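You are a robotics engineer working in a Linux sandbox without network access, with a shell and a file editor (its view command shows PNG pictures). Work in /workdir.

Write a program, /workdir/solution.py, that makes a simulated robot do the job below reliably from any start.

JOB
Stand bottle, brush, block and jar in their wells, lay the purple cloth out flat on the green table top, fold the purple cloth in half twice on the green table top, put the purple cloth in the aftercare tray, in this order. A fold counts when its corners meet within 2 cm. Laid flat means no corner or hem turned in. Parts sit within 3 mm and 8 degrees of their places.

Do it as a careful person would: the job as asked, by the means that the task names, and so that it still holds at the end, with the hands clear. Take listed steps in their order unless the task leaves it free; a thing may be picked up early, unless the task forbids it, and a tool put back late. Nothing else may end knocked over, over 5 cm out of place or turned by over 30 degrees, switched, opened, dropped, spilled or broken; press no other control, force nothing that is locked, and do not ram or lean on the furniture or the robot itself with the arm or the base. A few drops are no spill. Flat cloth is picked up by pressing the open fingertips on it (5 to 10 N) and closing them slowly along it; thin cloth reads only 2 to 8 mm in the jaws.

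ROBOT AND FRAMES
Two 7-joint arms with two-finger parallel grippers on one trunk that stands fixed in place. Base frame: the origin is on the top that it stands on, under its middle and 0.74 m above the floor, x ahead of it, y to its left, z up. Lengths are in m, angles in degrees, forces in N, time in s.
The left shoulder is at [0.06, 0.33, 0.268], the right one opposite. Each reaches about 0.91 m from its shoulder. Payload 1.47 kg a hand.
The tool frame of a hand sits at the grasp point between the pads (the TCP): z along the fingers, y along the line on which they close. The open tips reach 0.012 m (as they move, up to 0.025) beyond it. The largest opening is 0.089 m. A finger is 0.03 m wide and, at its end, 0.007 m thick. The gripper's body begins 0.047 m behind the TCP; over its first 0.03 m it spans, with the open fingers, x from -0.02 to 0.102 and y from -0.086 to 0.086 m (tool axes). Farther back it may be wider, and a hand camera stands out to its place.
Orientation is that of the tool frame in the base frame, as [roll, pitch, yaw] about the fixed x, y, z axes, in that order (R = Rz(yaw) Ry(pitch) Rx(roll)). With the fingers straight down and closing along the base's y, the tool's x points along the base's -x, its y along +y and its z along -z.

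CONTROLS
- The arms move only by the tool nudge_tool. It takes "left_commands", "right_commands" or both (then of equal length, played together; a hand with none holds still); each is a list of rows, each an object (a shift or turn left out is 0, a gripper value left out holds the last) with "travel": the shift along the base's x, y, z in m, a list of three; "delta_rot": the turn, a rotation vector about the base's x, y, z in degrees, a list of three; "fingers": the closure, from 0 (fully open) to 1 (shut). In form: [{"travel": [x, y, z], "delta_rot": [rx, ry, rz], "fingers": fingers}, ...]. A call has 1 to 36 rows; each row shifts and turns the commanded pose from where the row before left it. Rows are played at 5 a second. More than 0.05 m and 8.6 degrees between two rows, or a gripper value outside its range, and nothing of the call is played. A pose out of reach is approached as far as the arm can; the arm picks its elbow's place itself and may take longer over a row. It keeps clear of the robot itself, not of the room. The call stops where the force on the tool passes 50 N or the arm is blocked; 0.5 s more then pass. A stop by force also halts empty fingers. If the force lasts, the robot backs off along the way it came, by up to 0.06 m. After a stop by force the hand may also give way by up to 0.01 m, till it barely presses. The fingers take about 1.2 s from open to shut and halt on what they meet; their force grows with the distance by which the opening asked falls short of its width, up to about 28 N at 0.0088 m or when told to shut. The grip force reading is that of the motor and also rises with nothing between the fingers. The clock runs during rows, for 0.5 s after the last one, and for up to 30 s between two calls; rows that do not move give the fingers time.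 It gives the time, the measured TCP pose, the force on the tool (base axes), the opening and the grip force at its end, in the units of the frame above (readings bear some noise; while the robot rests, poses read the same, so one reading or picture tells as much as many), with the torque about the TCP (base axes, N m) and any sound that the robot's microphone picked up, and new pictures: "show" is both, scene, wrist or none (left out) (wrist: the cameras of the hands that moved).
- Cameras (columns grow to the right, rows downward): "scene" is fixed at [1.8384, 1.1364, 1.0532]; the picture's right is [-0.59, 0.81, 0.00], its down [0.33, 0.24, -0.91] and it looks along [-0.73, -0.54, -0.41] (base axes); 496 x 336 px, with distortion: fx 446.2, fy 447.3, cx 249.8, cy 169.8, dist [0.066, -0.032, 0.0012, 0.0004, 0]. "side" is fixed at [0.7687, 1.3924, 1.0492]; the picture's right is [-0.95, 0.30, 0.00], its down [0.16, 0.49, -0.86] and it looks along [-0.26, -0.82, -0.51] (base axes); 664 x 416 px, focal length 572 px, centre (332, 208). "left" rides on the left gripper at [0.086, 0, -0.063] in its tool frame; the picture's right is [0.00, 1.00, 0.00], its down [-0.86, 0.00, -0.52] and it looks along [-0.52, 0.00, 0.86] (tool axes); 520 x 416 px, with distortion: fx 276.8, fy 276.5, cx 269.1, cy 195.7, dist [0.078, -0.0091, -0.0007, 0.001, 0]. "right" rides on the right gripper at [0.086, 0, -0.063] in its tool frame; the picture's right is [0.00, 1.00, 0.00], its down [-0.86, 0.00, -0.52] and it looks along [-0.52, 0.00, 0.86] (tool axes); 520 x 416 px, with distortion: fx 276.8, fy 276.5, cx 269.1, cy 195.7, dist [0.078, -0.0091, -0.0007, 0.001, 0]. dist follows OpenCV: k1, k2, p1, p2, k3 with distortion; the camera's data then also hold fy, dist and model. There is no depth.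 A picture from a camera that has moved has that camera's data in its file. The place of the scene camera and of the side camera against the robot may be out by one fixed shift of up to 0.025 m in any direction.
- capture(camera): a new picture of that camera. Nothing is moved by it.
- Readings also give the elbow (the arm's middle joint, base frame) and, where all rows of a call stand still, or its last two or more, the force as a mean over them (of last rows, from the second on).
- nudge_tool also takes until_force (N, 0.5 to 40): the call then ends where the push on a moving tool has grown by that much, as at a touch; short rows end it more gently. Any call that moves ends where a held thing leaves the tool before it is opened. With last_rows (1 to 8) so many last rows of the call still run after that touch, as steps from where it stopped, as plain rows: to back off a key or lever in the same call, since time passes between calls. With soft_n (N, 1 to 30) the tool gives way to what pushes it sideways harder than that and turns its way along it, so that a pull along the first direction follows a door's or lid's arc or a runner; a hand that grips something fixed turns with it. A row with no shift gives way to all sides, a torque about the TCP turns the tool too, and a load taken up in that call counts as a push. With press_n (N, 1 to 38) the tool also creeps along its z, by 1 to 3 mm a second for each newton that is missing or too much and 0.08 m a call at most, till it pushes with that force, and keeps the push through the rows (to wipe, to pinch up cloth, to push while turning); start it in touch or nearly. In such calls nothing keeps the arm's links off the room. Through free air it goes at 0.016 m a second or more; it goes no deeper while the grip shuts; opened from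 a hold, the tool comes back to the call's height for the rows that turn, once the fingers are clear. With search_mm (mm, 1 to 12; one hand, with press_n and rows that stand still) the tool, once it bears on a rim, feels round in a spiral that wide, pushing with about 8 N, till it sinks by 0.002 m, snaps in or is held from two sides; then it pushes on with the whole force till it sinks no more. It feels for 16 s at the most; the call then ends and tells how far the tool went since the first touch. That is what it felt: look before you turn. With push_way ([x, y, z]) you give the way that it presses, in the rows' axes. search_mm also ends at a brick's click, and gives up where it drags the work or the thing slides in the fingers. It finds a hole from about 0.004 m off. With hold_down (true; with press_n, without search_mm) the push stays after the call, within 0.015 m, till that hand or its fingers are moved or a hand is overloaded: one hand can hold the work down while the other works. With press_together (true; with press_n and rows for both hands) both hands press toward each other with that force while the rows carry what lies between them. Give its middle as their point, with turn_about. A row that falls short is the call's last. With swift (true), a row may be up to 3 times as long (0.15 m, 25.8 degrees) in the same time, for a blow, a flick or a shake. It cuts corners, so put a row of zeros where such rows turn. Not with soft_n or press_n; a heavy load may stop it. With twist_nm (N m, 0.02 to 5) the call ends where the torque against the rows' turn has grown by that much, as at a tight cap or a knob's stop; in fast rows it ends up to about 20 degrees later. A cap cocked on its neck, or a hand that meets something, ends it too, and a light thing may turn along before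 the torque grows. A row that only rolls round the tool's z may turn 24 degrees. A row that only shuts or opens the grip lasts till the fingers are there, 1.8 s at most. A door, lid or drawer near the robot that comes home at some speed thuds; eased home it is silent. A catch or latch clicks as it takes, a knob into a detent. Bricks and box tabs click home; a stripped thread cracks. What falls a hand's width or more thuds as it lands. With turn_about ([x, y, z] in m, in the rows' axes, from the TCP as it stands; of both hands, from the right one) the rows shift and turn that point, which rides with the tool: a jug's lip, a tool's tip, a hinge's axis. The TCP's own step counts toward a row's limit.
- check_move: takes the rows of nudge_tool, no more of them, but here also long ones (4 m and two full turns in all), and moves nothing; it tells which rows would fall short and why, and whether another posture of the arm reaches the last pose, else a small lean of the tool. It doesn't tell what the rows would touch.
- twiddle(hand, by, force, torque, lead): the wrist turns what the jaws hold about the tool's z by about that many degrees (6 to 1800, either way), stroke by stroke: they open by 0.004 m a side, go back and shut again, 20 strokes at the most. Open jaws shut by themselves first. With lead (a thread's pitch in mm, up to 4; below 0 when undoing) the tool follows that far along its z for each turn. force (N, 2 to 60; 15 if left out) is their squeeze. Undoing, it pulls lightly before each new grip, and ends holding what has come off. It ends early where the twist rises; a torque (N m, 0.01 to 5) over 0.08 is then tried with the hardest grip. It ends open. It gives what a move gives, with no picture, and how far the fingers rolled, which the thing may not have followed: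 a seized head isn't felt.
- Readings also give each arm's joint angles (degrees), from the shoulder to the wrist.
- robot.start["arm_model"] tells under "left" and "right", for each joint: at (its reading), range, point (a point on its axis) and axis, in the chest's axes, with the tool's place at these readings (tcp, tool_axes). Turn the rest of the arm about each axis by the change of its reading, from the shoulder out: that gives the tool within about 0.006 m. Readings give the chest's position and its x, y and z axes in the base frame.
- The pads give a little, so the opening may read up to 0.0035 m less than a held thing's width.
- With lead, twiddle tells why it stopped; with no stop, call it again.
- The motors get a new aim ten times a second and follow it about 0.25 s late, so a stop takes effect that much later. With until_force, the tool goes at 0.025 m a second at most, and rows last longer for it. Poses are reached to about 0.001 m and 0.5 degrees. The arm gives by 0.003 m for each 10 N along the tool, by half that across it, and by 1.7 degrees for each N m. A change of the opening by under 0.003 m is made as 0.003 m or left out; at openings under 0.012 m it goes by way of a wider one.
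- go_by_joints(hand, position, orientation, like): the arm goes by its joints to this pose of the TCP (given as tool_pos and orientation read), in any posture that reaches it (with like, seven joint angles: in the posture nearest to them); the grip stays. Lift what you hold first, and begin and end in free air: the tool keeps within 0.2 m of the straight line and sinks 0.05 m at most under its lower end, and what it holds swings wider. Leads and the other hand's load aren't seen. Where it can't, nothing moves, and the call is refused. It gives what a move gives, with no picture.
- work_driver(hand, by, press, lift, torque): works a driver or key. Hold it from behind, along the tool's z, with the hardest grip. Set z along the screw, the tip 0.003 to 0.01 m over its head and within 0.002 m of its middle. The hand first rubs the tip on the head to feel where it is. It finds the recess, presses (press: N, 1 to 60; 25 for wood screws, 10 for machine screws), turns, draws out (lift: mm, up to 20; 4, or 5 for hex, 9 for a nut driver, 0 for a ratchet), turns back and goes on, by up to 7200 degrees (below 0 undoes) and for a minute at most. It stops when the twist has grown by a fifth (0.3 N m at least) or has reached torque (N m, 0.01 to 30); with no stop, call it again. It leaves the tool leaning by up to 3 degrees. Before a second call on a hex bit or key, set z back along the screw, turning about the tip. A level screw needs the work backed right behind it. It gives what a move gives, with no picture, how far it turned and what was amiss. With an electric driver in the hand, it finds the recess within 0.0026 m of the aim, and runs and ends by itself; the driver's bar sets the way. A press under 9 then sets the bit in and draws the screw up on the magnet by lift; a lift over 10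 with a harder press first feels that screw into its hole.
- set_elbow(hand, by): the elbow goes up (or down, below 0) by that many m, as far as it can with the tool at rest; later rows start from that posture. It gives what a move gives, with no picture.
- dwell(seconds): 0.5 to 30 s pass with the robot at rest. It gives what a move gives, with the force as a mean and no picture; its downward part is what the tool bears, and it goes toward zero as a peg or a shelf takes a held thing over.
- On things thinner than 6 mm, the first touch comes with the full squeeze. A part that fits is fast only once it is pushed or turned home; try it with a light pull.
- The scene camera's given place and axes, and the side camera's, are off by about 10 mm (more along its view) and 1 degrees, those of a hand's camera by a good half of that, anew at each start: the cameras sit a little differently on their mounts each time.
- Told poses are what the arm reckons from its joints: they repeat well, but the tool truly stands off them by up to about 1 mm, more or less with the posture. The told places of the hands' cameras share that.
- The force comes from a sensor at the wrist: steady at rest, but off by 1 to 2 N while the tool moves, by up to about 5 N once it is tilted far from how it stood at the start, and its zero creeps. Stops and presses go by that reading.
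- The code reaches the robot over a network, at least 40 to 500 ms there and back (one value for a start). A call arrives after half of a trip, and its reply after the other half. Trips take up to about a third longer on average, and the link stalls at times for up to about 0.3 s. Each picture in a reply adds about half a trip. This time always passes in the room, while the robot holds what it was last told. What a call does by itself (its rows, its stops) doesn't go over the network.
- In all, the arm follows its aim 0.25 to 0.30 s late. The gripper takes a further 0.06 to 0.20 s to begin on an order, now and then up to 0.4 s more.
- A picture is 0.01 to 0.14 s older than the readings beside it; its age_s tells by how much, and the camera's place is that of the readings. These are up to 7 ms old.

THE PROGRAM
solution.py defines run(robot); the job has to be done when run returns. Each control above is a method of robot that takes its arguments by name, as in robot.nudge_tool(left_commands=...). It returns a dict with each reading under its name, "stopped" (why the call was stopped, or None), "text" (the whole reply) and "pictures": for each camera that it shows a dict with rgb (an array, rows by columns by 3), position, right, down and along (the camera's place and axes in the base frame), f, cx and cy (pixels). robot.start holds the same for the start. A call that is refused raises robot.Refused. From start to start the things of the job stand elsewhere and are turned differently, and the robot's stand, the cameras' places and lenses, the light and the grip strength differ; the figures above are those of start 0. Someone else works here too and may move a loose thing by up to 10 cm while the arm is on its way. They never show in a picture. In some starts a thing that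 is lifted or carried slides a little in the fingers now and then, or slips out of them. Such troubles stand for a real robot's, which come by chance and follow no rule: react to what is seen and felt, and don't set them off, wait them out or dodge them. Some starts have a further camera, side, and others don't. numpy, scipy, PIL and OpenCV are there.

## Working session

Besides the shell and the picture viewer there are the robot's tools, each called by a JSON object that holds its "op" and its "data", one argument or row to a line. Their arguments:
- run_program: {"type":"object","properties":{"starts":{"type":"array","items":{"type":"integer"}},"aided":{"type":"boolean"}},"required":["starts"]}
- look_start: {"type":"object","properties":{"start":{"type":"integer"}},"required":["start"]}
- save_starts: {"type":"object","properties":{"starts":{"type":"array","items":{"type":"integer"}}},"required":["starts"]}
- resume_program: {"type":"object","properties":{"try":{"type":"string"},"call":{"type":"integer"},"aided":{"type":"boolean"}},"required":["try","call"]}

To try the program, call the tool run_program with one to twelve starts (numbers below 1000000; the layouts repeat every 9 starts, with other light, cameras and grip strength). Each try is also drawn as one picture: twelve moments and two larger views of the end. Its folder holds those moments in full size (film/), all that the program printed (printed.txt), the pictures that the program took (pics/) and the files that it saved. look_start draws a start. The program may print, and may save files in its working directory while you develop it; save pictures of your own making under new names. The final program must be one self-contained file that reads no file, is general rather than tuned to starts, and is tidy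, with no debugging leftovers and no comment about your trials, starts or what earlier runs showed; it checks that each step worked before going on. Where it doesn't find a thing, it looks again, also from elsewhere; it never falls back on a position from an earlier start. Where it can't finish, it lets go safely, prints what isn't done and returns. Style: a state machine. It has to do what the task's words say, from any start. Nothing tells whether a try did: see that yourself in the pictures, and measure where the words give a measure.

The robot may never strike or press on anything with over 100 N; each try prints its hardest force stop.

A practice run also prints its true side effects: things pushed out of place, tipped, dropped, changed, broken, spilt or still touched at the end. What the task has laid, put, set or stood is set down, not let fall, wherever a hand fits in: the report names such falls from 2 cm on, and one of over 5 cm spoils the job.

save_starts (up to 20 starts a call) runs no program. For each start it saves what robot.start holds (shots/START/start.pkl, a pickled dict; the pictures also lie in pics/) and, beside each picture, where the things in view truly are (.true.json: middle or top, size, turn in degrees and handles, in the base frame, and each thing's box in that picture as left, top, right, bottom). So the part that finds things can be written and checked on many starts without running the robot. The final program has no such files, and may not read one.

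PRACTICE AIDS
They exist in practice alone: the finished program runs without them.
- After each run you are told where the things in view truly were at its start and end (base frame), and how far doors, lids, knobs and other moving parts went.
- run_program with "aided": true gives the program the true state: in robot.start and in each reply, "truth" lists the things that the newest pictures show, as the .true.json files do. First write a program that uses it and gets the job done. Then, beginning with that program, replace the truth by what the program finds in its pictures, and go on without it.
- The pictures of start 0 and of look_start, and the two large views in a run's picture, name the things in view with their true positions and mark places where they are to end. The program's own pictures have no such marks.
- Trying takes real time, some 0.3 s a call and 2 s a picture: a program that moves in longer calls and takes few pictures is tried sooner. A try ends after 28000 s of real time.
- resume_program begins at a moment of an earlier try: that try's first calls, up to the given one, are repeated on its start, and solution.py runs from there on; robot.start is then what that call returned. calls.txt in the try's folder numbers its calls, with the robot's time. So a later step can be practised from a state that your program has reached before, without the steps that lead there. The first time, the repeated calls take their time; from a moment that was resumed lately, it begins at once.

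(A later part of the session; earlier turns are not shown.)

```bash
cd /workdir && cat src/c_rig.py src/g_plan.py
```

```text
# ---------------------------------------------------------------- driving the robot

class Rig:
    """The robot with its commanded poses, and moves that are checked before they are made."""

    SAFE_MARGIN = 0.02
    HIGH = 0.17

    def __init__(self, robot):
        self.robot = robot
        self.reading = robot.start
        chest = Pose(np.array(robot.start["chest position"], float),
                     np.array(robot.start["chest axes"], float).T)
        self.arms = {h: Arm(robot.start["arm_model"][h], chest) for h in HANDS}
        self.aim = {h: self.pose(h) for h in HANDS}
        self.pressed = dict.fromkeys(HANDS, False)
        self.cameras = {h: Camera(robot.start["pictures"][h], self.pose(h)) for h in HANDS}

    def pose(self, hand):
        axes = Rotation.from_euler("xyz", self.reading[hand + "_orientation"], degrees=True)
        return Pose(np.array(self.reading[hand + "_tool_pos"], float), axes.as_matrix())

    def joints(self, hand):
        return np.array([self.reading[hand + "_joint angles"]], float)

    def opening(self, hand):
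        return float(self.reading[hand + "_grip_width"])

    def force(self, hand):
        return np.array(self.reading[hand + "_force"], float)

    def other_balls(self, hand):
        other = HANDS[1 - HANDS.index(hand)]
        return self.arms[other].balls(self.joints(other))[0]

    def look(self, hand):
        picture = self.robot.capture(camera=hand)["pictures"][hand]
        return View(picture, self.cameras[hand], self.pose(hand), self.opening(hand))

    def play(self, rows, **options):
        """Play rows, given for each hand; return why the robot stopped early, if it did."""
        length = max(map(len, rows.values()))
        for first in range(0, length, 36):
            chunk = {h: (r + [{}] * length)[first:min(first + 36, length)] for h, r in rows.items()}
            self.reading = self.robot.nudge_tool(
                **{h + "_commands": r for h, r in chunk.items()}, **options)
            for hand, played in chunk.items():
                aim = self.aim[hand]
                for row in played:
                    aim = Pose(aim.p + row.get("travel", 0), turn(row.get("delta_rot", 0 * UP), 1) @ aim.R)
                now = self.pose(hand)
                astray = np.linalg.norm(aim.p - now.p) > 0.008 or np.linalg.norm(aim.turn_to(now)) > 3
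                pressing = bool(self.reading["stopped"]) or "press_n" in options
                self.aim[hand] = now if pressing or astray or self.pressed[hand] else aim
                self.pressed[hand] = pressing
            if self.reading["stopped"]:
                return self.reading["stopped"]
        return None

    def rows(self, paths, speed):
        """Rows that take the hands through their waypoints in step, easing in and out."""
        paths = {h: [self.aim[h]] + list(path) for h, path in paths.items()}
        legs = len(next(iter(paths.values()))) - 1
        rows = {h: [] for h in paths}
        for leg in range(legs):
            shifts = {h: path[leg + 1].p - path[leg].p for h, path in paths.items()}
            turns = {h: path[leg].turn_to(path[leg + 1]) for h, path in paths.items()}
            size = max(max(np.linalg.norm(shifts[h]) / (speed / 5), np.linalg.norm(turns[h]) / 8)
                       for h in paths)
            shares = [1.0] * max(1, int(np.ceil(size)))
            if size > 1 and leg == 0:
                shares = [0.4] + shares
            if size > 1 and leg == legs - 1:
                shares = shares + [0.4]
            for share in np.array(shares) / sum(shares):
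                for h in paths:
                    rows[h].append({"travel": (shifts[h] * share).tolist(),
                                    "delta_rot": (turns[h] * share).tolist()})
        return rows

    def move(self, paths, speed=0.2, openings=None, rest=0, **options):
        """Move along waypoints; a stop that was not asked for is Trouble."""
        rows = self.rows(paths, speed)
        for hand, opening in (openings or {}).items():
            rows[hand][0]["fingers"] = closure(opening)
        stop = self.play({h: r + [{}] * rest for h, r in rows.items()}, **options)
        if stop and "until_force" not in options:
            raise Trouble(stop)
        if not stop and any(np.linalg.norm(self.pose(h).p - path[-1].p) > 0.012 for h, path in paths.items()):
            raise Trouble("the arm fell short")
        return stop

    def grip(self, openings, steps=1, rest=2, **options):
        """Bring the fingers to these openings, in even steps."""
        rows = {h: [{"fingers": closure(w)} for w in np.linspace(self.opening(h), goal, steps + 1)[1:]]
                + [{}] * rest for h, goal in openings.items()}
        return self.play(rows, **options)

    def margin_along(self, hand, q, poses):
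        """For each starting posture, the arm's least margin along the poses."""
        arm = self.arms[hand]
        path, held = arm.follow(q, sample_path(poses))
        return np.where(held, arm.margin(path, self.other_balls(hand)).min(1), -1.0)

    def best_posture(self, hand, poses):
        """The posture at the first pose from which the others are best followed, and its margin."""
        arm, now = self.arms[hand], self.joints(hand)
        continued, held = arm.follow(now, sample_path([self.aim[hand], poses[0]]))
        q = np.vstack([continued[held, -1], arm.postures(poses[0])])
        if not len(q):
            return None, -1.0
        margins = self.margin_along(hand, q, poses)
        merit = np.minimum(margins, 1.5 * self.SAFE_MARGIN) - 2e-5 * np.linalg.norm(q - now, axis=1)
        return q[merit.argmax()], float(margins[merit.argmax()])

    def best_pair(self, paths):
        """Postures at the paths' starts that let both arms follow them in step, and their margin."""
        counts = np.max([[len(sample_path([a, b])) for a, b in zip(p, p[1:])] for p in paths.values()], 0)
        choices = {}
        for hand, poses in paths.items():
            arm, now = self.arms[hand], self.joints(hand)
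            continued, held = arm.follow(now, sample_path([self.aim[hand], poses[0]]))
            q = np.vstack([continued[held, -1], arm.postures(poses[0])])
            if not len(q):
                return None, -1.0
            steps = [a.toward(b, (k + 1) / n) for a, b, n in zip(poses, poses[1:], counts) for k in range(n)]
            path, held = arm.follow(q, steps)
            margins = np.where(held, arm.margin(path).min(1), -1.0)
            effort = 2e-5 * np.linalg.norm(q - now, axis=1)
            order = np.argsort(effort - np.minimum(margins, 1.5 * self.SAFE_MARGIN))[:12]
            choices[hand] = [(q[i], margins[i], effort[i], arm.balls(path[i])) for i in order]
        rated = []
        for left, right in itertools.product(choices["left"], choices["right"]):
            apart = np.linalg.norm(left[3][:, :, None] - right[3][:, None], axis=-1)
            margin = min(left[1], right[1], (apart - Arm.RADII[:, None] - Arm.RADII).min())
            merit = min(margin, 1.5 * self.SAFE_MARGIN) - left[2] - right[2]
            rated.append((merit, {"left": left[0], "right": right[0]}, margin))
        return max(rated, key=lambda entry: entry[0])[1:]

    def travel(self, hand, goal, then=(), opening=None, obstacles=(), posture=None):
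        """Take an empty hand through free air to a pose from which `then` can be followed."""
        start = self.aim[hand]
        width = max(self.opening(hand), opening or 0)
        high = [start.raised(max(0, self.HIGH - start.p[2])), goal.raised(max(0, self.HIGH - goal.p[2]))]
        openings = None if opening is None else {hand: opening}
        if posture is None:
            posture, margin = self.best_posture(hand, [high[1], goal, *then])
        else:
            margin = self.margin_along(hand, posture[None], [high[1], goal, *then])[0]
        if margin < 0:
            raise Trouble(f"the {hand} arm has no clear posture there")
        here = self.arms[hand].margin(self.joints(hand), self.other_balls(hand))[0]
        needed = min(self.SAFE_MARGIN, margin - 0.003, here - 0.003)
        room = min(0.015, hand_clearance([start, goal], width, obstacles) - 0.002)
        halfway = high[0].toward(high[1], 0.5)
        other_way = Pose(halfway.p, turn(UP, 180) @ halfway.R)
        for route in ([goal], high + [goal], [high[0], other_way, high[1], goal]):
            if (hand_clearance(sample_path([start, *route]), width, obstacles) > room
                    and self.margin_along(hand, self.joints(hand), [start, *route, *then])[0] > needed):
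                return self.move({hand: route}, openings=openings, rest=1)
        if start.p[2] < self.HIGH - 0.005:
            self.move({hand: high[:1]})
        self.swing(hand, high[1], posture)
        return self.move({hand: [goal]}, openings=openings, rest=1)

    def look_at(self, hand, point, height, yaws=(180, 150, 210, 120, 240, 90, 270), obstacles=()):
        """Look down on a point, from the first of the yaws that the arm can take with ease."""
        poses = [self.cameras[hand].over(point, height, yaw, tilt) for yaw in yaws for tilt in (20, 5)]
        poses = [pose for pose in poses if hand_clearance([pose], MAX_OPENING, obstacles) > 0.02]
        now = self.joints(hand)
        for pose in poses:
            if self.margin_along(hand, now, [self.aim[hand].raised(0.01), pose])[0] > self.SAFE_MARGIN:
                break
        else:
            pose = max(poses, key=lambda p: min(self.best_posture(hand, [p, p])[1], self.SAFE_MARGIN))
        self.travel(hand, pose, opening=MAX_OPENING, obstacles=obstacles)
        if self.opening(hand) < MAX_OPENING - 0.002:
            self.grip({hand: MAX_OPENING})
        return self.look(hand)

    def swing(self, hand, goal, posture):
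        """Change posture by the joints, through an open posture where the direct way is tight."""
        arm, now = self.arms[hand], self.joints(hand)[0]

        def room(*postures):
            q = np.vstack([np.linspace(a, b, 16) for a, b in zip(postures, postures[1:])])
            p, R = arm.forward(q[2:-2])[:2]
            gap = hand_clearance(list(map(Pose, p, R)), self.opening(hand), [])
            return min(arm.margin(q[2:-2], self.other_balls(hand)).min(), gap, p[:, 2].min() - 0.12, 0.015)

        routes = [[posture]]
        if room(now, posture) < 0.015:
            stand = np.array([0.36, 0.75 * arm.shoulder[1], 0.25])
            routes += [[q, posture] for yaw in (0, 90, 180, 270)
                       for q in arm.postures(Pose(stand, hand_axes(yaw)), 30)]
        routes.sort(key=lambda r: 1e-6 * np.abs(np.diff([now, *r], axis=0)).sum() - room(now, *r))
        for route in routes[:6]:
            try:
                for q in route:
                    p, R = arm.forward(q[None])[:2]
                    self.by_joints(hand, goal if q is posture else Pose(p[0], R[0]), q)
                return
            except self.robot.Refused:
                continue
        raise Trouble(f"the {hand} arm cannot change its posture")

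    def by_joints(self, hand, goal, posture):
        angles = Rotation.from_matrix(goal.R).as_euler("xyz", degrees=True)
        self.reading = self.robot.go_by_joints(
            hand=hand, position=goal.p.tolist(), orientation=angles.tolist(), like=posture.tolist())
        self.aim[hand] = self.pose(hand)
        if self.reading["stopped"]:
            raise Trouble(self.reading["stopped"])


def closure(opening):
    return float(np.clip(1 - opening / MAX_OPENING, 0, 1))


# ---------------------------------------------------------------- planning a part's transfer

@dataclass(frozen=True, eq=False)
class Transfer:
    """How the right hand takes a part from `pick` to `place`."""
    pick: Pose
    place: Pose
    grasp: Pose
    width: float
    way: list = field(default_factory=list)
    posture: np.ndarray = None

    @property
    def hover(self):
        return self.pick.raised(max(0.065, 0.115 - self.pick.p[2]))


def grasp_on(part, yaw, tilt):
    """The hand's pose on an upright part, in the part's frame, and the part's width there."""
    R = hand_axes(yaw, tilt)
    width = part.size[1] if abs(R[1, 1]) > 0.5 else part.size[0]
    fingertip = finger_points(width)[:5].mean(0) * UP
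    lowest = (finger_points(width) @ R.T)[:, 2].min()
    pad = R @ (fingertip - 0.008 * UP)
    return Pose(np.array([-pad[0], -pad[1], part.grip_from - lowest]), R), width


def carrying_way(start, end, grasp, part, width, obstacles):
    """Waypoints from above one place to above another: low where there is room, else over the top."""
    def raised_to(pose, foot_z):
        return pose.raised(foot_z - (pose @ grasp.inverse()).apply(part.corners)[:, 2].min())

    def room(way):
        poses = sample_path(way)
        load = np.vstack([(pose @ grasp.inverse()).apply(part.corners) for pose in poses])
        return min([hand_clearance(poses, width, obstacles)] + [b.distance(load).min() for b in obstacles])

    first, last = raised_to(start, 0.04), raised_to(end, 0.04)
    enough = min(0.01, room([first, first]) - 0.001, room([last, last]) - 0.001)
    middle = first.toward(last, 0.5)
    ways = [[first, last]] + [[first, middle.shifted(reach * heading(angle)), last]
                              for reach in (0.05, 0.1) for angle in range(0, 360, 45)]
    over = [raised_to(start, 0.095), raised_to(end, 0.095)]
    return next((way for way in ways if room(way) > enough), [first, *over, last])


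def stands(pose):
    return pose.R[2, 2] > 0.9


def facings(part, pose, goal, yaw):
    """Poses that look the same as the part's, and what turning the part from each would cost."""
    if not part.round:
        flips = [Pose(0 * UP, np.eye(3)), Pose(part.size[2] * UP, turn((1, 0, 0), 180))]
        alike = [pose @ flip @ Pose(0 * UP, turn(UP, spin)) for flip in flips for spin in (0, 180)]
        return [(facing, np.linalg.norm(facing.turn_to(goal)) / 120) for facing in alike]
    if stands(pose):
        return [(Pose(pose.p, turn(UP, spin) @ goal.R), abs(spin) / 120)
                for spin in (0, -20, 20, -45, 45, -70, 70, -90, 90)]
    alike = [Pose(pose.p, pose.R @ turn(UP, side - yaw)) for side in (-90, 90)]
    return [(facing, np.linalg.norm(facing.turn_to(goal)) / 120) for facing in alike]


def plan_transfer(rig, part, pose, goal, obstacles):
    """Choose a grasp and an arm posture that suit both where the part is and its well."""
    def gap(at, opening):
        return hand_clearance([at, at.raised(0.03)], opening, obstacles)

    options = []
    tilts = (0, -15, 15, -30, 30, 42) if stands(pose) else (-42, -35, 48, 55)
    for yaw, tilt in itertools.product(range(0, 360, 15 if part.round else 90), tilts):
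        grasp, width = grasp_on(part, yaw, tilt)
        place_gap = gap(goal @ grasp, width + 0.008)
        for facing, effort in facings(part, pose, goal, yaw) if place_gap > 0.002 else ():
            pick = facing @ grasp
            if pick.R[2, 2] > -0.5 or abs(pick.R[2, 1]) > 0.2:
                continue
            pick = pick.raised(max(0, 0.002 - pick.apply(finger_points(width))[:, 2].min()))
            pick_gap, held = gap(pick, width + 0.016), facing.inverse() @ pick
            if pick_gap > 0.002:
                cost = (abs(tilt + 3) / 30 + effort + 60 * max(0, 0.014 - pick_gap)
                        + 150 * max(0, 0.012 - place_gap) + abs(wrap(yaw - 240)) / 400)
                options.append((cost, Transfer(pick, goal @ held, held, width)))
    return choose_transfer(rig, part, options, obstacles)


def choose_transfer(rig, part, options, obstacles):
    """The cheapest option that the arm can carry out with a margin."""
    arm, known, best = rig.arms["right"], {}, (np.inf, None)

    def margin_at(pose):
        key = (*pose.p.round(3), *pose.R.round(1).ravel())
        if key not in known:
            known[key] = np.max(arm.margin(arm.postures(pose, 60)), initial=-1.0)
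        return known[key]

    for cost, option in sorted(options, key=lambda entry: entry[0]):
        if cost > best[0] - 0.3:
            break
        if any(cost + tightness(margin_at(pose)) > best[0] - 0.3 for pose in (option.place, option.pick)):
            continue
        way = carrying_way(option.pick, option.place, option.grasp, part, option.width, obstacles)
        above = option.hover.raised(max(0, rig.HIGH - option.hover.p[2]))
        posture, margin = rig.best_posture(
            "right", [above, option.pick, *way, option.place, option.place.raised(0.1)])
        if cost + tightness(margin) < best[0]:
            best = cost + tightness(margin), replace(option, way=way, posture=posture)
    if best[1] is None:
        raise Trouble(f"no clear way to move the {part.name}")
    return best[1]


def tightness(margin):
    return np.inf if margin < 0.002 else 100 * max(0.0, 0.025 - margin)
```

```bash
cd /workdir && cat src/m_job.py
```

```text
# ---------------------------------------------------------------- the job

class State(enum.Enum):
    SURVEY = enum.auto()
    FIND_PARTS = enum.auto()
    REACH_PART = enum.auto()
    GRIP_PART = enum.auto()
    CARRY_PART = enum.auto()
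    SEAT_PART = enum.auto()
    CHECK_PART = enum.auto()
    FIND_CLOTH = enum.auto()
    FINISH = enum.auto()
    DONE = enum.auto()


class Scene:
    """Where the trays and the parts were last seen."""

    def __init__(self):
        self.tray = self.board = None
        self.loose = {}
        self.seated = set()

    def parts(self):
        return {**self.loose, **{part: part.seat(self.tray) for part in self.seated}}

    def obstacles(self, but=None):
        trays = [Box(pose, thing.size) for thing, pose in ((Tray, self.tray), (WoodenTray, self.board)) if pose]
        return trays + [part.box(pose) for part, pose in self.parts().items() if part is not but]

    def clear_of_parts(self, views, but=None, also=()):
        bodies = [pose.apply(part.corners) for part, pose in self.parts().items() if part is not but]
        return [view.without(bodies + list(also)) for view in views]

    def update_tray(self, views, also=()):
        """Refit the aftercare tray, or find it anew; say whether it was seen."""
        fit = self.tray and fit_outline(self.clear_of_parts(views, also=also), Tray, self.tray, reaches=(10, 6, 3, 2))
        if not (fit and fit.support > 0.55 and fit.count > 60):
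            pose, match = Tray.search(views)
            fit = match > 0.5 and fit_outline(views, Tray, pose, reaches=(12, 8, 5, 3, 2))
            if not (fit and fit.support > 0.6 and fit.count > 120):
                return False
        self.tray = fit.pose
        return True

    def update_board(self, views):
        pose, match = WoodenTray.search(views)
        fit = match > 0.7 and fit_outline(views, WoodenTray, pose, reaches=(10, 6, 3, 2))
        if fit and fit.support > 0.75 and fit.count > 80:
            self.board = fit.pose

    def sits_in_well(self, views, part):
        """Whether the views show the part standing on the floor of its well."""
        seat = part.seat(self.tray)
        fit = fit_outline(views, Sunk(part), seat, (0.002, 0.002, 0.003, 0, 0, 2), (4, 3, 2))
        match = part.skin.above(Tray.insert_top).match(views, seat.p[None], seat.R[None])[0]
        print('sits', part.name, round(fit.support, 2), round(match, 2), (fit.pose.p - seat.p).round(4))
        return match > 0.4 and fit.support > 0.4 and np.linalg.norm(fit.pose.p - seat.p) < 0.004

    def find_part(self, views, part):
        """Look for a loose part; note and return its pose if it is seen."""
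        pose, match = part.search(views)
        fit = match > 0.5 and fit_outline(views, part, pose, reaches=(6, 4, 3, 2))
        if fit and fit.support > 0.5:
            self.loose[part] = fit.pose
            return fit.pose
        return None


def held_pose(view, part, grasp):
    """Where the held part is: as it was gripped, unless the picture shows that it has slid."""
    views, gripped = [view.between_fingers()], view.tool @ grasp.inverse()
    level = hand_axes(bearing(view.tool.R[:, 1]) - 90)
    still = fit_outline(views, part, gripped, (0, 0, 0, 0, 0, 0), (3,))
    slid = fit_outline(views, part, gripped, (0.003, 0.0005, 0.008, 0, 4, 0), (24, 16, 10, 6, 4, 2), level)
    print('held', round(still.support, 2), round(slid.support, 2), slid.pose.p - gripped.p, slid.pose.R[:, 2])
    return slid.pose if slid.support > still.support + 0.3 else gripped


class Job:
    """The state machine.  Each state's method does its step and returns the next state."""

    def __init__(self, robot):
        self.rig, self.scene = Rig(robot), Scene()
        self.visits = collections.Counter()
        self.transfer = None

    def run(self):
        state = State.SURVEY
        while state is not State.DONE:
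            state = self.step(state)

    def step(self, state):
        self.visits[state] += 1
        if self.visits[state] > 14:
            return State.FINISH
        try:
            return getattr(self, state.name.lower())()
        except (Trouble, self.rig.robot.Refused) as trouble:
            print(f"{state.name}: {trouble}")
            if state is State.FINISH:
                return State.DONE
            self.let_go()
            return State.SURVEY if state is State.SURVEY else State.FIND_PARTS

    def let_go(self):
        rig = self.rig
        for hand in HANDS:
            if rig.aim[hand].p[2] < rig.HIGH:
                rig.grip({hand: min(rig.opening(hand) + 0.012, MAX_OPENING)})
                rig.play(rig.rows({hand: [rig.aim[hand].raised(0.1)]}, 0.1))

    @property
    def part(self):
        return next((part for part in PARTS if part not in self.scene.seated), None)

    # ------------------------------------------------------------ looking round

    def survey(self):
        """Look at the table from several sides, to find the trays and the cameras' true places."""
        rig, scene = self.rig, self.scene
        for hand, thing, point in (("left", WoodenTray, (0.32, 0.2)), ("right", Tray, (0.32, -0.27))):
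            views = [rig.look_at(hand, point, 0.42, (0, 30, -30, 60, -60)),
                     rig.look_at(hand, point, 0.34)]
            pose, match = thing.search(views)
            fit = match > 0.6 and fit_outline(views, thing, pose, reaches=(24, 16, 10, 6, 4, 3, 2), calibrate=True)
            if not (fit and fit.support > 0.85):
                rig.cameras[hand].mount = np.zeros(6)
                raise Trouble(f"the {hand} camera's pictures of the tray do not agree")
            if thing is Tray:
                scene.tray = fit.pose
            else:
                scene.board = fit.pose
        for part in PARTS:
            scene.find_part(views, part)
        return State.REACH_PART if len(scene.loose) == len(PARTS) else State.FIND_PARTS

    def find_parts(self):
        """Look for the tray and every part, from more places as long as one is missing."""
        rig, scene = self.rig, self.scene
        views = []
        for point, height, yaws in (((0.33, -0.25), 0.36, (180, 210, 150)), ((0.3, -0.2), 0.34, (270, 240, 90)),
                                    ((0.3, -0.05), 0.36, (180, 150, 210)), ((0.3, -0.33), 0.3, (240, 210, 180))):
            views.append(rig.look_at("right", point, height, yaws))
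            if len(views) < 2 or not scene.update_tray(views):
                continue
            scene.seated = {part for part in PARTS if scene.sits_in_well(views, part)}
            scene.loose = {}
            if all([scene.find_part(views, part) for part in PARTS if part not in scene.seated]):
                break
        if self.part is None:
            return State.FIND_CLOTH
        if self.part not in scene.loose:
            raise Trouble(f"the {self.part.name} is not to be seen")
        return State.REACH_PART

    # ------------------------------------------------------------ the parts

    def reach_part(self):
        """Hover over the part and make sure that it, and what is near it, still stand there."""
        rig, scene, part = self.rig, self.scene, self.part
        before = dict(scene.loose)
        plan = plan_transfer(rig, part, before[part], part.seat(scene.tray), scene.obstacles(part))
        rig.travel("right", plan.hover, [plan.pick, *plan.way, plan.place, plan.place.raised(0.1)],
                   0.08, scene.obstacles(), plan.posture)
        views = [rig.look("right")]
        if not scene.find_part(views, part):
            raise Trouble(f"the {part.name} is not where it was")
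        shift = scene.loose[part].apply(part.corners.mean(0)) - before[part].apply(part.corners.mean(0))
        if np.linalg.norm(shift) > 0.005:
            return State.REACH_PART
        self.transfer = replace(plan, pick=plan.pick.shifted(shift))
        return State.GRIP_PART

    def grip_part(self):
        rig, part, plan = self.rig, self.part, self.transfer
        rig.move({"right": [plan.hover]}, openings={"right": plan.width + 0.016}, rest=2)
        if rig.move({"right": [plan.pick]}, 0.025, rest=1, until_force=6):
            raise Trouble(f"the fingers met something on the way to the {part.name}")
        rig.grip({"right": plan.width - 0.012}, steps=3)
        if abs(rig.opening("right") - plan.width) > 0.005:
            raise Trouble(f"the fingers did not close on the {part.name}")
        view = rig.look("right")
        held = fit_outline([view.between_fingers()], part, view.tool @ plan.grasp.inverse(),
                           (0.002, 0.002, 0, 0, 0, 1), (10, 6, 4, 2))
        print('grip', round(held.support, 2), view.tool.local(held.pose.p) - plan.grasp.inverse().p)
        if held.support > 0.6:
            self.transfer = replace(plan, grasp=held.pose.inverse() @ view.tool)
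        del self.scene.loose[part]
        return State.CARRY_PART

    def carry_part(self):
        rig, plan = self.rig, self.transfer
        rig.move({"right": plan.way[:1]}, 0.1)
        rig.move({"right": [*plan.way[1:], plan.place.raised(0.032)]}, 0.15, rest=2)
        return State.SEAT_PART

    def seat_part(self):
        """Line the part up with its well by a picture that shows both, and lower it in."""
        rig, scene, part, plan = self.rig, self.scene, self.part, self.transfer
        view = rig.look("right")
        held = held_pose(view, part, plan.grasp)
        before = scene.tray
        if not scene.update_tray([view], [held.apply(part.corners)]):
            raise Trouble("the tray is not where it was")
        seat = part.seat(scene.tray)
        print('tray', seat.p - part.seat(before).p, 'step', seat.p - held.p)
        place = Pose(rig.aim["right"].p + seat.p - held.p, scene.tray.R @ before.R.T @ plan.place.R)
        rig.move({"right": [place.raised(0.028)]}, 0.05, rest=1)
        rig.move({"right": [place.raised(-0.004)]}, 0.02, until_force=5)
        if rig.pose("right").p[2] > place.p[2] + 0.006:
            rig.play({"right": [{}] * 5}, press_n=6, search_mm=4, push_way=[0, 0, -1])
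        if rig.pose("right").p[2] > place.p[2] + 0.006:
            rig.move({"right": [place.raised(0.032)]}, 0.05, rest=2)
            return State.SEAT_PART
        rig.grip({"right": plan.width + 0.008})
        rig.move({"right": [rig.aim["right"].raised(0.07)]}, 0.1, rest=1)
        return State.CHECK_PART

    def check_part(self):
        scene, part = self.scene, self.part
        views = [self.rig.look("right")]
        if not (scene.update_tray(views, [part.seat(scene.tray).apply(part.corners)]) and scene.sits_in_well(views, part)):
            return State.FIND_PARTS
        scene.seated.add(part)
        return State.REACH_PART if self.part in scene.loose else State.FIND_PARTS

    def find_cloth(self):
        return State.FINISH

    def finish(self):
        return State.DONE


def run(robot):
    Job(robot).run()
```

```bash
cd /workdir && cat src/d_view.py src/e_shapes.py src/f_things.py
```

```text
# ---------------------------------------------------------------- pictures

# Colours, as bits so that they can be joined, and their log(R/G), log(B/G) against the table's.
TABLE, PALE, DARK, PURPLE, PINK, WOOD, GOLD, TEAL, BLUE, HIDDEN = (1 << k for k in range(10))
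GREY = PALE | DARK
TINTS = ((TABLE, (0.0, 0.0)), (TABLE, (-0.1, -0.04)), (PALE, (0.15, 0.04)), (PALE, (0.13, 0.16)),
         (PURPLE, (0.38, 0.47)), (PINK, (0.54, 0.2)), (WOOD, (0.39, -0.27)), (WOOD, (0.6, -0.55)),
         (GOLD, (0.2, -0.4)), (GOLD, (0.35, -0.9)), (TEAL, (-0.45, 0.15)), (BLUE, (0.0, 0.27)))


class Camera:
    """A hand's camera: its told seat in the tool frame, the correction to it, and the table's tint."""

    def __init__(self, picture, tool):
        axes = np.array([picture["right"], picture["down"], picture["along"]], float).T
        told = Pose(np.array(picture["position"], float), Rotation.from_matrix(axes).as_matrix())
        self.seat = tool.inverse() @ told
        self.mount = np.zeros(6)
        self.tint = None

    def over(self, point, height, yaw, tilt=31.0):
        """The hand pose that shows the point clear of the fingers, from `height` above the table."""
        R = hand_axes(yaw, tilt)
        along = R @ self.seat.R @ (0, -0.17, 1)
        return Pose(at_height(point, 0) + along * height / along[2] - R @ self.seat.p, R)


class View:
    """A hand camera's picture, with a colour label for each pixel."""

    def __init__(self, picture, camera, tool, opening):
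        self.rgb = np.asarray(picture["rgb"])
        self.camera, self.tool, self.opening = camera, tool, opening
        self.focal = np.array([picture["f"], picture.get("fy", picture["f"])], float)
        self.centre = np.array([picture["cx"], picture["cy"]], float)
        self.lens = np.array(picture.get("dist", [0.0] * 5), float)
        self.smooth = cv2.GaussianBlur(self.rgb.astype(np.float32), (0, 0), 0.8)
        self.tint, self.colour, fingers = self.colours()
        self.labels = np.where(fingers, HIDDEN, self.colour)

    @property
    def pose(self):
        return self.tool @ self.camera.seat.nudged(self.camera.mount)

    def project(self, points):
        local = self.pose.local(points)
        depth = np.maximum(local[..., 2], 1e-3)
        x, y = np.clip(local[..., 0] / depth, -9, 9), np.clip(local[..., 1] / depth, -9, 9)
        k1, k2, p1, p2, k3 = self.lens
        r2 = x * x + y * y
        near = np.minimum(r2, 2.0)
        gain = 1 + near * (k1 + near * (k2 + near * k3))
        bent = np.stack([x * gain + 2 * p1 * x * y + p2 * (r2 + 2 * x * x),
                         y * gain + p1 * (r2 + 2 * y * y) + 2 * p2 * x * y], -1)
        return bent * self.focal + self.centre

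    def on_plane(self, pixels, z):
        """Where the rays through these pixels meet the level plane at height z."""
        matrix = np.array([[self.focal[0], 0, self.centre[0]], [0, self.focal[1], self.centre[1]], UP])
        flat = cv2.undistortPoints(np.asarray(pixels, float).reshape(-1, 1, 2), matrix, self.lens)[:, 0]
        rays = np.c_[flat, np.ones(len(flat))] @ self.pose.R.T
        return self.pose.p + rays * ((z - self.pose.p[2]) / np.minimum(rays[:, 2], -1e-3))[:, None]

    def label_at(self, pixels):
        column, row = np.round(pixels[..., 0]).astype(int), np.round(pixels[..., 1]).astype(int)
        height, width = self.labels.shape
        inside = (column >= 0) & (column < width) & (row >= 0) & (row < height)
        return np.where(inside, self.labels[row.clip(0, height - 1), column.clip(0, width - 1)], HIDDEN)

    def without(self, bodies):
        """This view with the convex bodies, each given by points, counted as hiding what is behind."""
        hidden = np.zeros(self.labels.shape, np.uint8)
        for points in bodies:
            points = points[self.pose.local(points)[:, 2] > 0.01]
            if len(points):
                cv2.fillConvexPoly(hidden, cv2.convexHull(self.project(points).astype(np.int32)), 1)
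        view = copy.copy(self)
        view.labels = np.where(cv2.dilate(hidden, np.ones((5, 5))) > 0, HIDDEN, self.labels)
        return view

    def between_fingers(self):
        """This view for a thing in the hand, which the fingers do not hide."""
        view = copy.copy(self)
        view.labels = self.colour
        return view

    def colours(self):
        logs = np.log(self.smooth + 6)
        tint, light = logs[..., (0, 2)] - logs[..., 1:2], logs[..., 1]
        if self.camera.tint is None:
            self.camera.tint = self.table_tint(tint, light)
        tint = tint - self.camera.tint
        nearest = np.argmin([((tint - typical) ** 2).sum(-1) for _, typical in TINTS], 0)
        labels = np.array([label for label, _ in TINTS])[nearest]
        lit = (labels == TABLE) & (light > np.median(light) - 0.6)
        usual = np.median(light[lit]) if lit.mean() > 0.02 else np.median(light)
        slate = np.linalg.norm(tint - (0.13, 0.16), axis=-1) < 0.07
        labels[(labels == PALE) & (light < usual - np.where(slate, 0.35, 0.7))] = DARK
        labels[(labels & (PINK | PURPLE) > 0) & (light < usual - 0.9) & (tint.sum(-1) < 0.65)] = DARK
        return tint, labels, self.fingers(light < usual - 1.0)

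    def table_tint(self, tint, light):
        """The commonest tint of the bright pixels that show the table's plane."""
        grid = block_points(np.linspace(*TABLE_X, 70), np.linspace(*TABLE_Y, 90), (0,))
        column, row = np.round(self.project(grid)).astype(int).T
        seen = (column >= 0) & (column < light.shape[1]) & (row >= 0) & (row < light.shape[0])
        samples = tint[row[seen], column[seen]][light[row[seen], column[seen]] > np.median(light) - 0.3]
        usual = np.array([-0.1, -0.14])
        for reach in (0.14, 0.1, 0.07):
            usual = np.median(samples[np.linalg.norm(samples - usual, axis=1) < reach], 0)
        return usual

    def fingers(self, black):
        """The pixels that the hand's own fingers hide."""
        half, tip = self.opening / 2, tip_reach(self.opening)
        zone = np.zeros(black.shape, np.uint8)
        for side in (-1, 1):
            pad = block_points((-0.016, 0.016), (half, half + 0.009), (tip,))
            root = block_points((-0.016, 0.016), (half, half + 0.035), (tip - 0.04, tip - 0.07))
            corners = self.project(self.tool.apply(np.vstack([pad, root]) * (1, side, 1)))
            cv2.fillConvexPoly(zone, cv2.convexHull(corners.astype(np.int32)), 1)
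        core = cv2.erode(zone, np.ones((25, 25))) > 0
        rim = (cv2.dilate(zone, np.ones((31, 31))) > 0) & black
        return cv2.dilate((core | rim).astype(np.uint8), np.ones((7, 7))) > 0


# ---------------------------------------------------------------- finding a known shape

@dataclass(frozen=True, eq=False)
class Skin:
    """Points on a thing's surface, their normals, and the colours that each may show."""
    points: np.ndarray
    normals: np.ndarray
    colours: np.ndarray

    @staticmethod
    def of(*patches):
        return Skin(np.vstack([points for points, _, _ in patches]),
                    np.vstack([np.broadcast_to(normal, points.shape) for points, normal, _ in patches]),
                    np.concatenate([np.full(len(points), colours) for points, _, colours in patches]))

    def above(self, z):
        keep = self.points[:, 2] > z
        return Skin(self.points[keep], self.normals[keep], self.colours[keep])

    def match(self, views, p, R, covers=0):
        """For each pose, from 0 to 1, how well the views show these colours.

        Pixels of the colours in `covers` may lie over the thing and say nothing about it.
        """
        points = self.points @ R.transpose(0, 2, 1) + p[:, None]
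        normals = self.normals @ R.transpose(0, 2, 1)
        seen = hits = 0.0
        for view in views:
            labels = view.label_at(view.project(points))
            facing = np.sum(normals * unit(view.pose.p - points), -1)
            weight = np.clip(facing - 0.15, 0, 1) * (labels & (HIDDEN | covers) == 0)
            seen, hits = seen + weight, hits + weight * (labels & self.colours > 0)
        groups = self.colours[:, None] == np.unique(self.colours)
        shares = (hits @ groups + 0.1) / (seen @ groups + 0.5)
        return np.exp(np.log(shares).mean(1))

    def search(self, views, p, R, reach, covers=0):
        """The best pose on the table near the given ones, and its match."""
        if not len(p):
            return None, 0.0
        rng = np.random.default_rng(0)
        for keep, scale in ((60, 1.0), (30, 0.5), (15, 0.25), (8, 0.12), (8, 0.06)):
            best = np.argsort(-self.match(views, p, R, covers))[:keep].repeat(12)
            spread = scale * rng.normal(size=(len(best), 3)) * (np.arange(len(best)) % 12 > 0)[:, None]
            p = p[best] + reach * spread * (1, 1, 0)
            R = Rotation.from_rotvec(0.2 * spread * UP).as_matrix() @ R[best]
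        matches = self.match(views, p, R, covers)
        return Pose(p[matches.argmax()], R[matches.argmax()]), float(matches.max())


def blobs(views, colours, z, count=4):
    """Where the largest patches of these colours lie over the table, were they at height z."""
    spots = []
    for view in views:
        mask = cv2.morphologyEx((view.labels & colours > 0).astype(np.uint8), cv2.MORPH_OPEN, np.ones((3, 3)))
        _, _, stats, centres = cv2.connectedComponentsWithStats(mask)
        if len(centres) > 1:
            points = view.on_plane(centres[1:][np.argsort(-stats[1:, cv2.CC_STAT_AREA])], z)
            spots += list(points[over_table(points)][:count])
    return np.reshape(spots, (-1, 3))


def over_table(points):
    x, y = points[..., 0], points[..., 1]
    return (TABLE_X[0] < x) & (x < TABLE_X[1] + 0.01) & (TABLE_Y[0] < y) & (y < TABLE_Y[1])


def poses_around(spots, anchor, rest, step):
    """Poses, turned in steps from the axes `rest`, that put the thing's `anchor` on each spot."""
    R = np.array([turn(UP, yaw) @ rest for yaw in range(0, 360, step)])
    return (spots[:, None] - R @ anchor).reshape(-1, 3), np.tile(R, (len(spots), 1, 1))


def rim_of(view, pose, vertices):
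    """The vertices of a convex body that make its outline in the view, in order."""
    if view.pose.local(pose.apply(vertices))[:, 2].min() < 0.01:
        return vertices[:0]
    pixels = view.project(pose.apply(vertices)).astype(np.float32)
    return vertices[cv2.convexHull(pixels, returnPoints=False)[:, 0]]


def loop_samples(view, pose, loop):
    """Points a few pixels apart on a closed loop, with their pixels and the outward normals."""
    ring = np.vstack([loop, loop[:1]])
    drawn = view.project(pose.apply(ring))
    lengths = np.r_[0, np.cumsum(np.linalg.norm(np.diff(drawn, axis=0), axis=1))]
    along = np.linspace(0, lengths[-1], int(np.clip(lengths[-1] / 3, 12, 200)), endpoint=False) + 1
    points, ahead = (np.stack([np.interp(at, lengths, axis) for axis in ring.T], 1)
                     for at in (along, along + 0.2))
    pixels = view.project(pose.apply(points))
    tangents = unit(view.project(pose.apply(ahead)) - pixels)
    winding = np.sign(cv2.contourArea(drawn.astype(np.float32), oriented=True))
    return points, pixels, winding * tangents[:, ::-1] * (1, -1)


def find_edges(view, pixels, normals, reach, contrast):
    """The offset of the clearest edge along each normal, and its strength.

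    `contrast` is the change of colour from outside to inside; None takes any change, and one
    that sums to zero takes a change of tint whatever the shading.
    """
    steps = np.arange(-reach - 1, reach + 1.1, 0.5)
    lines = (pixels[:, None] + steps[:, None] * normals[:, None]).astype(np.float32)
    profile = cv2.remap(view.smooth, lines[..., 0], lines[..., 1], cv2.INTER_LINEAR,
                        borderMode=cv2.BORDER_REPLICATE)
    if contrast is not None and sum(contrast) == 0:
        profile = 2 * profile / (profile.mean(2, keepdims=True) + 5)
    else:
        profile = profile / (profile.mean((1, 2), keepdims=True) + 15)
    change = profile[:, :-2] - profile[:, 2:]
    slope = np.linalg.norm(change, axis=-1) if contrast is None else change @ unit(np.array(contrast))
    peak = (slope[:, 1:-1] >= slope[:, :-2]) & (slope[:, 1:-1] > slope[:, 2:])
    best = (slope[:, 1:-1] * peak * np.exp(-0.5 * (steps[2:-2] / reach) ** 2)).argmax(1)
    row = np.arange(len(best))
    before, top, after = (slope[row, best + k] for k in range(3))
    offsets = steps[2:-2][best] + 0.25 * (before - after) / np.minimum(before - 2 * top + after, -1e-9)
    return offsets, top * peak[row, best]


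@dataclass(frozen=True, eq=False)
class Fit:
    """A fitted pose, the share of its outline that the pictures bear out, and the points seen."""
    pose: Pose
    support: float
    count: int


ON_TABLE = (0.01, 0.01, 0.0, 0.0, 0.0, 8.0)
MOUNT_PLAY = np.array([0.004, 0.004, 0.004, 0.5, 0.5, 0.5])


def fit_outline(views, thing, pose, play=ON_TABLE, reaches=(5, 3, 2), axes=np.eye(3), calibrate=False):
    """Move the thing till its outline lies on the pictures' edges.

    `play` is how far it may shift and turn in `axes`.  With `calibrate`, the camera's place on
    its mount is found too, from the fingers' outline and views from several sides.
    """
    play, camera = np.array(play), views[0].camera
    frame = Pose(pose.p, axes)
    inner = frame.inverse() @ pose

    def placed(x):
        if calibrate:
            camera.mount = x[6:] * MOUNT_PLAY
        return frame.nudged(x[:6] * play) @ inner

    def misses(x):
        now = placed(x)
        return np.concatenate([np.sum((view.project((fixed or now).apply(points)) - edge) * normals, 1)
                               for view, fixed, points, edge, normals in pairs])

    def residuals(x):
        gaps = misses(x) * weights / (0.3 * reach)
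        return np.r_[np.sign(gaps) * np.sqrt(np.log1p(gaps ** 2)), 0.7 * x]

    x = np.r_[np.zeros(6), camera.mount / MOUNT_PLAY] if calibrate else np.zeros(6)
    for reach in reaches:
        pairs, weights = [], np.zeros(0)
        for view in views:
            lines = [(None, *line) for line in thing.outline(view, placed(x))]
            lines += [(view.tool, *line) for line in finger_outline(view)] if calibrate else []
            for fixed, points, pixels, normals, contrast in lines:
                offsets, strength = find_edges(view, pixels, normals, reach, contrast)
                pairs.append((view, fixed, points, pixels + offsets[:, None] * normals, normals))
                weights = np.r_[weights, np.clip(strength / 0.05, 0, 1)]
        if len(weights) < 10:
            return Fit(pose, 0.0, 0)
        x = optimize.least_squares(residuals, x, max_nfev=15, xtol=1e-3, ftol=1e-4).x
    borne = (np.abs(misses(x)) < 1.2) & (weights > 0.5)
    return Fit(placed(x), float(borne.mean()), len(borne))


def finger_outline(view):
    """Samples on the straight edges of the open fingers, as visible_samples gives them."""
    edges = np.array([[(15, 3.5, -0.35), (15, 7, -0.35)], [(8, 0.7, 0), (-10, 0.7, 0)],
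                      [(-15, 0.63, -6), (-15, 0.63, -25)], [(15, 8.2, -3), (15, 8.2, -11)]]) / 1000
    samples = []
    for side in (-1, 1):
        ends = (edges + (0, view.opening / 2, tip_reach(view.opening))) * (1, side, 1)
        middle = view.project(view.tool.apply(ends.mean((0, 1))))
        for start, end in ends:
            points = np.linspace(start, end, 6)
            pixels = view.project(view.tool.apply(points))
            normal = unit(pixels[-1] - pixels[0])[::-1] * (1, -1)
            normal *= np.sign(normal @ (pixels[0] - middle))
            samples.append((points, pixels, np.tile(normal, (6, 1)), (-1, -1, -1)))
    return samples


def visible_samples(view, pose, loop, contrast, covers=0, outside=(), inside=()):
    """The loop's samples, less those under the fingers or the colours `covers`.

    Only samples that appear outside, or inside, the other loops given are kept.
    """
    if len(loop) < 3:
        return []
    points, pixels, normals = loop_samples(view, pose, loop)
    keep = np.ones(len(points), bool)
    for offset in (-3, 0, 3):
        keep &= view.label_at(pixels + offset * normals) & (HIDDEN | covers) == 0
    for others, side in ((outside, -1), (inside, 1)):
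        for other in filter(len, others):
            drawn = view.project(pose.apply(other)).astype(np.float32)
            keep &= side * np.array([cv2.pointPolygonTest(drawn, tuple(p), True) for p in pixels]) > 0.8
    return [(points[keep], pixels[keep], normals[keep], contrast)] if keep.any() else []


# ---------------------------------------------------------------- the things of the job

def rectangle(half_x, half_y, z):
    return block_points((-half_x, half_x), (-half_y, half_y), (z,))


def frame_points(half_x, half_y, z):
    """Points along the sides of a level rectangle."""
    xs, ys = np.linspace(-half_x, half_x, 7), np.linspace(-half_y, half_y, 5)
    return np.vstack([block_points(xs, (-half_y, half_y), (z,)), block_points((-half_x, half_x), ys, (z,))])


def circle(radius, z, count):
    return np.array([radius * heading(angle) + z * UP for angle in np.arange(count) * 360 / count])


class WoodenTray:
    size = (0.33, 0.2, 0.018)
    floor = 0.006
    body = np.vstack([rectangle(0.1647, 0.1, 0), rectangle(0.1652, 0.1005, 0.0163)])
    skin = Skin.of((frame_points(0.155, 0.09, 0.012), UP, WOOD), (frame_points(0.08, 0.04, floor), UP, WOOD),
                   (frame_points(0.178, 0.113, floor), UP, TABLE))

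    @classmethod
    def outline(cls, view, pose):
        return visible_samples(view, pose, rim_of(view, pose, cls.body), (1, 0, -1), PURPLE)

    @classmethod
    def search(cls, views):
        around = block_points((-0.04, 0, 0.04), (-0.04, 0, 0.04), (0,))
        spots = (blobs(views, WOOD, cls.floor, 1)[:, None] + around).reshape(-1, 3)
        return cls.skin.search(views, *poses_around(spots, cls.floor * UP, np.eye(3), 15), 0.02, PURPLE)


class Tray:
    """The aftercare tray; its x axis points from the wells to the cloth's compartment."""
    size = (0.258, 0.194, 0.028)
    floor, insert_top = 0.004, 0.0258
    wells_x, compartment_x = -0.092, 0.032
    body = np.vstack([rectangle(0.1277, 0.0957, 0), rectangle(0.1294, 0.0973, 0.0253),
                      rectangle(0.128, 0.0959, 0.028)])
    skin = Skin.of((block_points((-0.119, -0.065), np.linspace(-0.085, 0.085, 9), (insert_top,)), UP, DARK),
                   (frame_points(0.075, 0.08, 0.016) + (0.04, 0, 0), UP, PALE),
                   (frame_points(0.14, 0.108, 0.014), UP, TABLE))

    @classmethod
    def outline(cls, view, pose):
        insert = rectangle(0.032, 0.092, cls.insert_top) + (cls.wells_x, 0, 0)
        foot = insert[2:] * (1, 1, cls.floor / cls.insert_top)
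        if pose.local(view.pose.p)[0] > foot[0, 0]:
            insert = np.vstack([insert, foot])
        covers = PURPLE | PINK | TEAL | GOLD | WOOD
        samples = (visible_samples(view, pose, rim_of(view, pose, cls.body), (1, -1, 0), covers)
                   + visible_samples(view, pose, rim_of(view, pose, insert), (-1, -1, -1), covers))
        for part in PARTS:
            mouth, bottom = (rim_of(view, pose, part.well + (cls.wells_x, part.well_y, z))
                             for z in (cls.insert_top, cls.floor))
            samples += visible_samples(view, pose, mouth, (1, 1, 1), covers, inside=[bottom])
            samples += visible_samples(view, pose, mouth, (-1, -1, -1), covers, outside=[bottom])
        return samples

    @classmethod
    def search(cls, views):
        anchor = np.array([cls.wells_x, 0, cls.insert_top])
        spots = blobs(views, DARK, cls.insert_top, 2)
        return cls.skin.search(views, *poses_around(spots, anchor, np.eye(3), 10), 0.015, PURPLE)


class Part:
    """A part; its frame has the origin in the middle of its foot and z along its axis.

    It is told by its `mark`, a colour and the height at which that is seen.  The fingertips
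    grip it from `grip_from` upward.  `well` is the outline of its well.
    """

    def __init__(self, name, size, skin, well, mark, well_y, grip_from):
        self.name, self.size, self.skin, self.well = name, size, skin, well
        self.mark, self.well_y, self.grip_from = mark, well_y, grip_from
        x, y, z = size
        self.corners = block_points((-x / 2, 0, x / 2), (-y / 2, 0, y / 2), np.linspace(0, z, 4))

    def seat(self, tray):
        return tray @ Pose(np.array([Tray.wells_x, self.well_y, Tray.floor]), np.eye(3))

    def search(self, views):
        """The best pose on the table, standing or lying, and its match."""
        colours, along = self.mark
        around = block_points((-0.01, 0, 0.01), (-0.01, 0, 0.01), (0,))
        rests = [(np.eye(3), along, 0.0), (turn((1, 0, 0), 90), self.size[1] / 2, 0.05)]
        rests += [] if self.round else [(turn((0, 1, 0), 90), self.size[0] / 2, 0.05)]
        found = []
        for rest, height, doubt in rests:
            spots = (blobs(views, colours, height, 6)[:, None] + around).reshape(-1, 3)
            step = 360 if self.round and not doubt else 15
            pose, match = self.skin.search(views, *poses_around(spots, along * UP, rest, step), 0.006)
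            found.append((pose, match - doubt))
        return max(found, key=lambda entry: entry[1])


class RoundPart(Part):
    """A turned part, from convex `pieces` of (z, radius) and `bands` of (z, z, slope, colours), in mm."""
    round = True

    def __init__(self, name, pieces, bands, top, well_radius, **rest):
        self.bodies = [np.vstack([circle(r / 1000, z / 1000, 40) for z, r in piece]) for piece in pieces]
        profile = np.vstack(pieces) / 1000
        height, radius = profile.max(0)
        patches = [(circle(0.6 * profile[-1, 1], height, 8), UP, top)]
        patches += [(circle(np.interp(z / 1000, *profile.T), z / 1000, 10), circle(1, slope, 10), colours)
                    for *ends, slope, colours in bands for z in ends]
        super().__init__(name, (2 * radius, 2 * radius, height), Skin.of(*patches),
                         circle(well_radius / 1000, 0, 40), **rest)

    def box(self, pose):
        return Box(pose, self.size, self.size[0] / 2)

    def outline(self, view, pose):
        rims = [rim_of(view, pose, body) for body in self.bodies]
        return [line for k, rim in enumerate(rims)
                for line in visible_samples(view, pose, rim, None, outside=rims[:k] + rims[k + 1:])]


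class Block(Part):
    """The buffing block: pink all round, but for its two broad grey faces."""
    round = False

    def __init__(self, name, **rest):
        xs, ys, zs = (-0.01, 0, 0.01), (-0.004, 0.004), (0.01, 0.03, 0.05)
        ends = [(block_points(xs, ys, (z,)), side * UP, PINK) for z, side in ((0.06, 1), (0, -1))]
        sides = [(block_points((0.015 * side,), ys, zs), (side, 0, 0), PINK) for side in (-1, 1)]
        faces = [(block_points(xs, (0.008 * side,), zs), (0, side, 0), GREY) for side in (-1, 1)]
        super().__init__(name, (0.03, 0.016, 0.06), Skin.of(*ends, *sides, *faces),
                         rectangle(0.016, 0.009, 0), **rest)

    def box(self, pose):
        return Box(pose, self.size)

    def outline(self, view, pose):
        eye, xs, zs = pose.local(view.pose.p), (-0.0148, 0.0148), (0.0015, 0.0582)
        body = block_points(xs, (-0.008, 0.008), zs)
        rims = [rim_of(view, pose, body[body[:, axis] == end]) for axis, ends in ((0, xs), (2, zs))
                for end, side in zip(ends, (-1, 1)) if side * (eye[axis] - end) > 0.02]
        return [line for k, rim in enumerate(rims)
                for line in visible_samples(view, pose, rim, (1, -1, 0), outside=rims[:k] + rims[k + 1:])]


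@dataclass(frozen=True, eq=False)
class Sunk:
    """A part in its well: only what stands above the insert has an outline."""
    part: Part

    def outline(self, view, pose):
        return [(points[high], pixels[high], normals[high], contrast)
                for points, pixels, normals, contrast in self.part.outline(view, pose)
                for high in [points[:, 2] > Tray.insert_top] if high.any()]


PARTS = (
    RoundPart("bottle", [[(0, 14), (2, 15), (55, 15), (61, 9)], [(61, 8.8), (79, 8.8)]],
              [(4, 12, 0, TEAL), (26, 44, 0, GREY), (54, 58, 0.7, TEAL), (66, 75, 0, GREY)], GREY, 16.1,
              mark=(TEAL, 0.05), well_y=-0.0677, grip_from=0.031),
    RoundPart("brush", [[(0, 8.5), (2, 9.4), (38, 9.9), (52, 9.2)], [(52, 9), (68, 10.8), (76, 8)]],
              [(6, 36, 0, WOOD), (60, 70, 0, GREY)], GREY, 10.8,
              mark=(WOOD, 0.03), well_y=-0.0252, grip_from=0.036),
    Block("block", mark=(PINK, 0.055), well_y=0.012, grip_from=0.031),
    RoundPart("jar", [[(0, 20), (30, 20.4), (42, 20.4)]],
              [(8, 22, 0, GREY), (34, 39, 0.3, GOLD | WOOD)], GOLD | WOOD | PALE, 21.2,
              mark=(GOLD | WOOD, 0.04), well_y=0.0615, grip_from=0.0275),
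)
```

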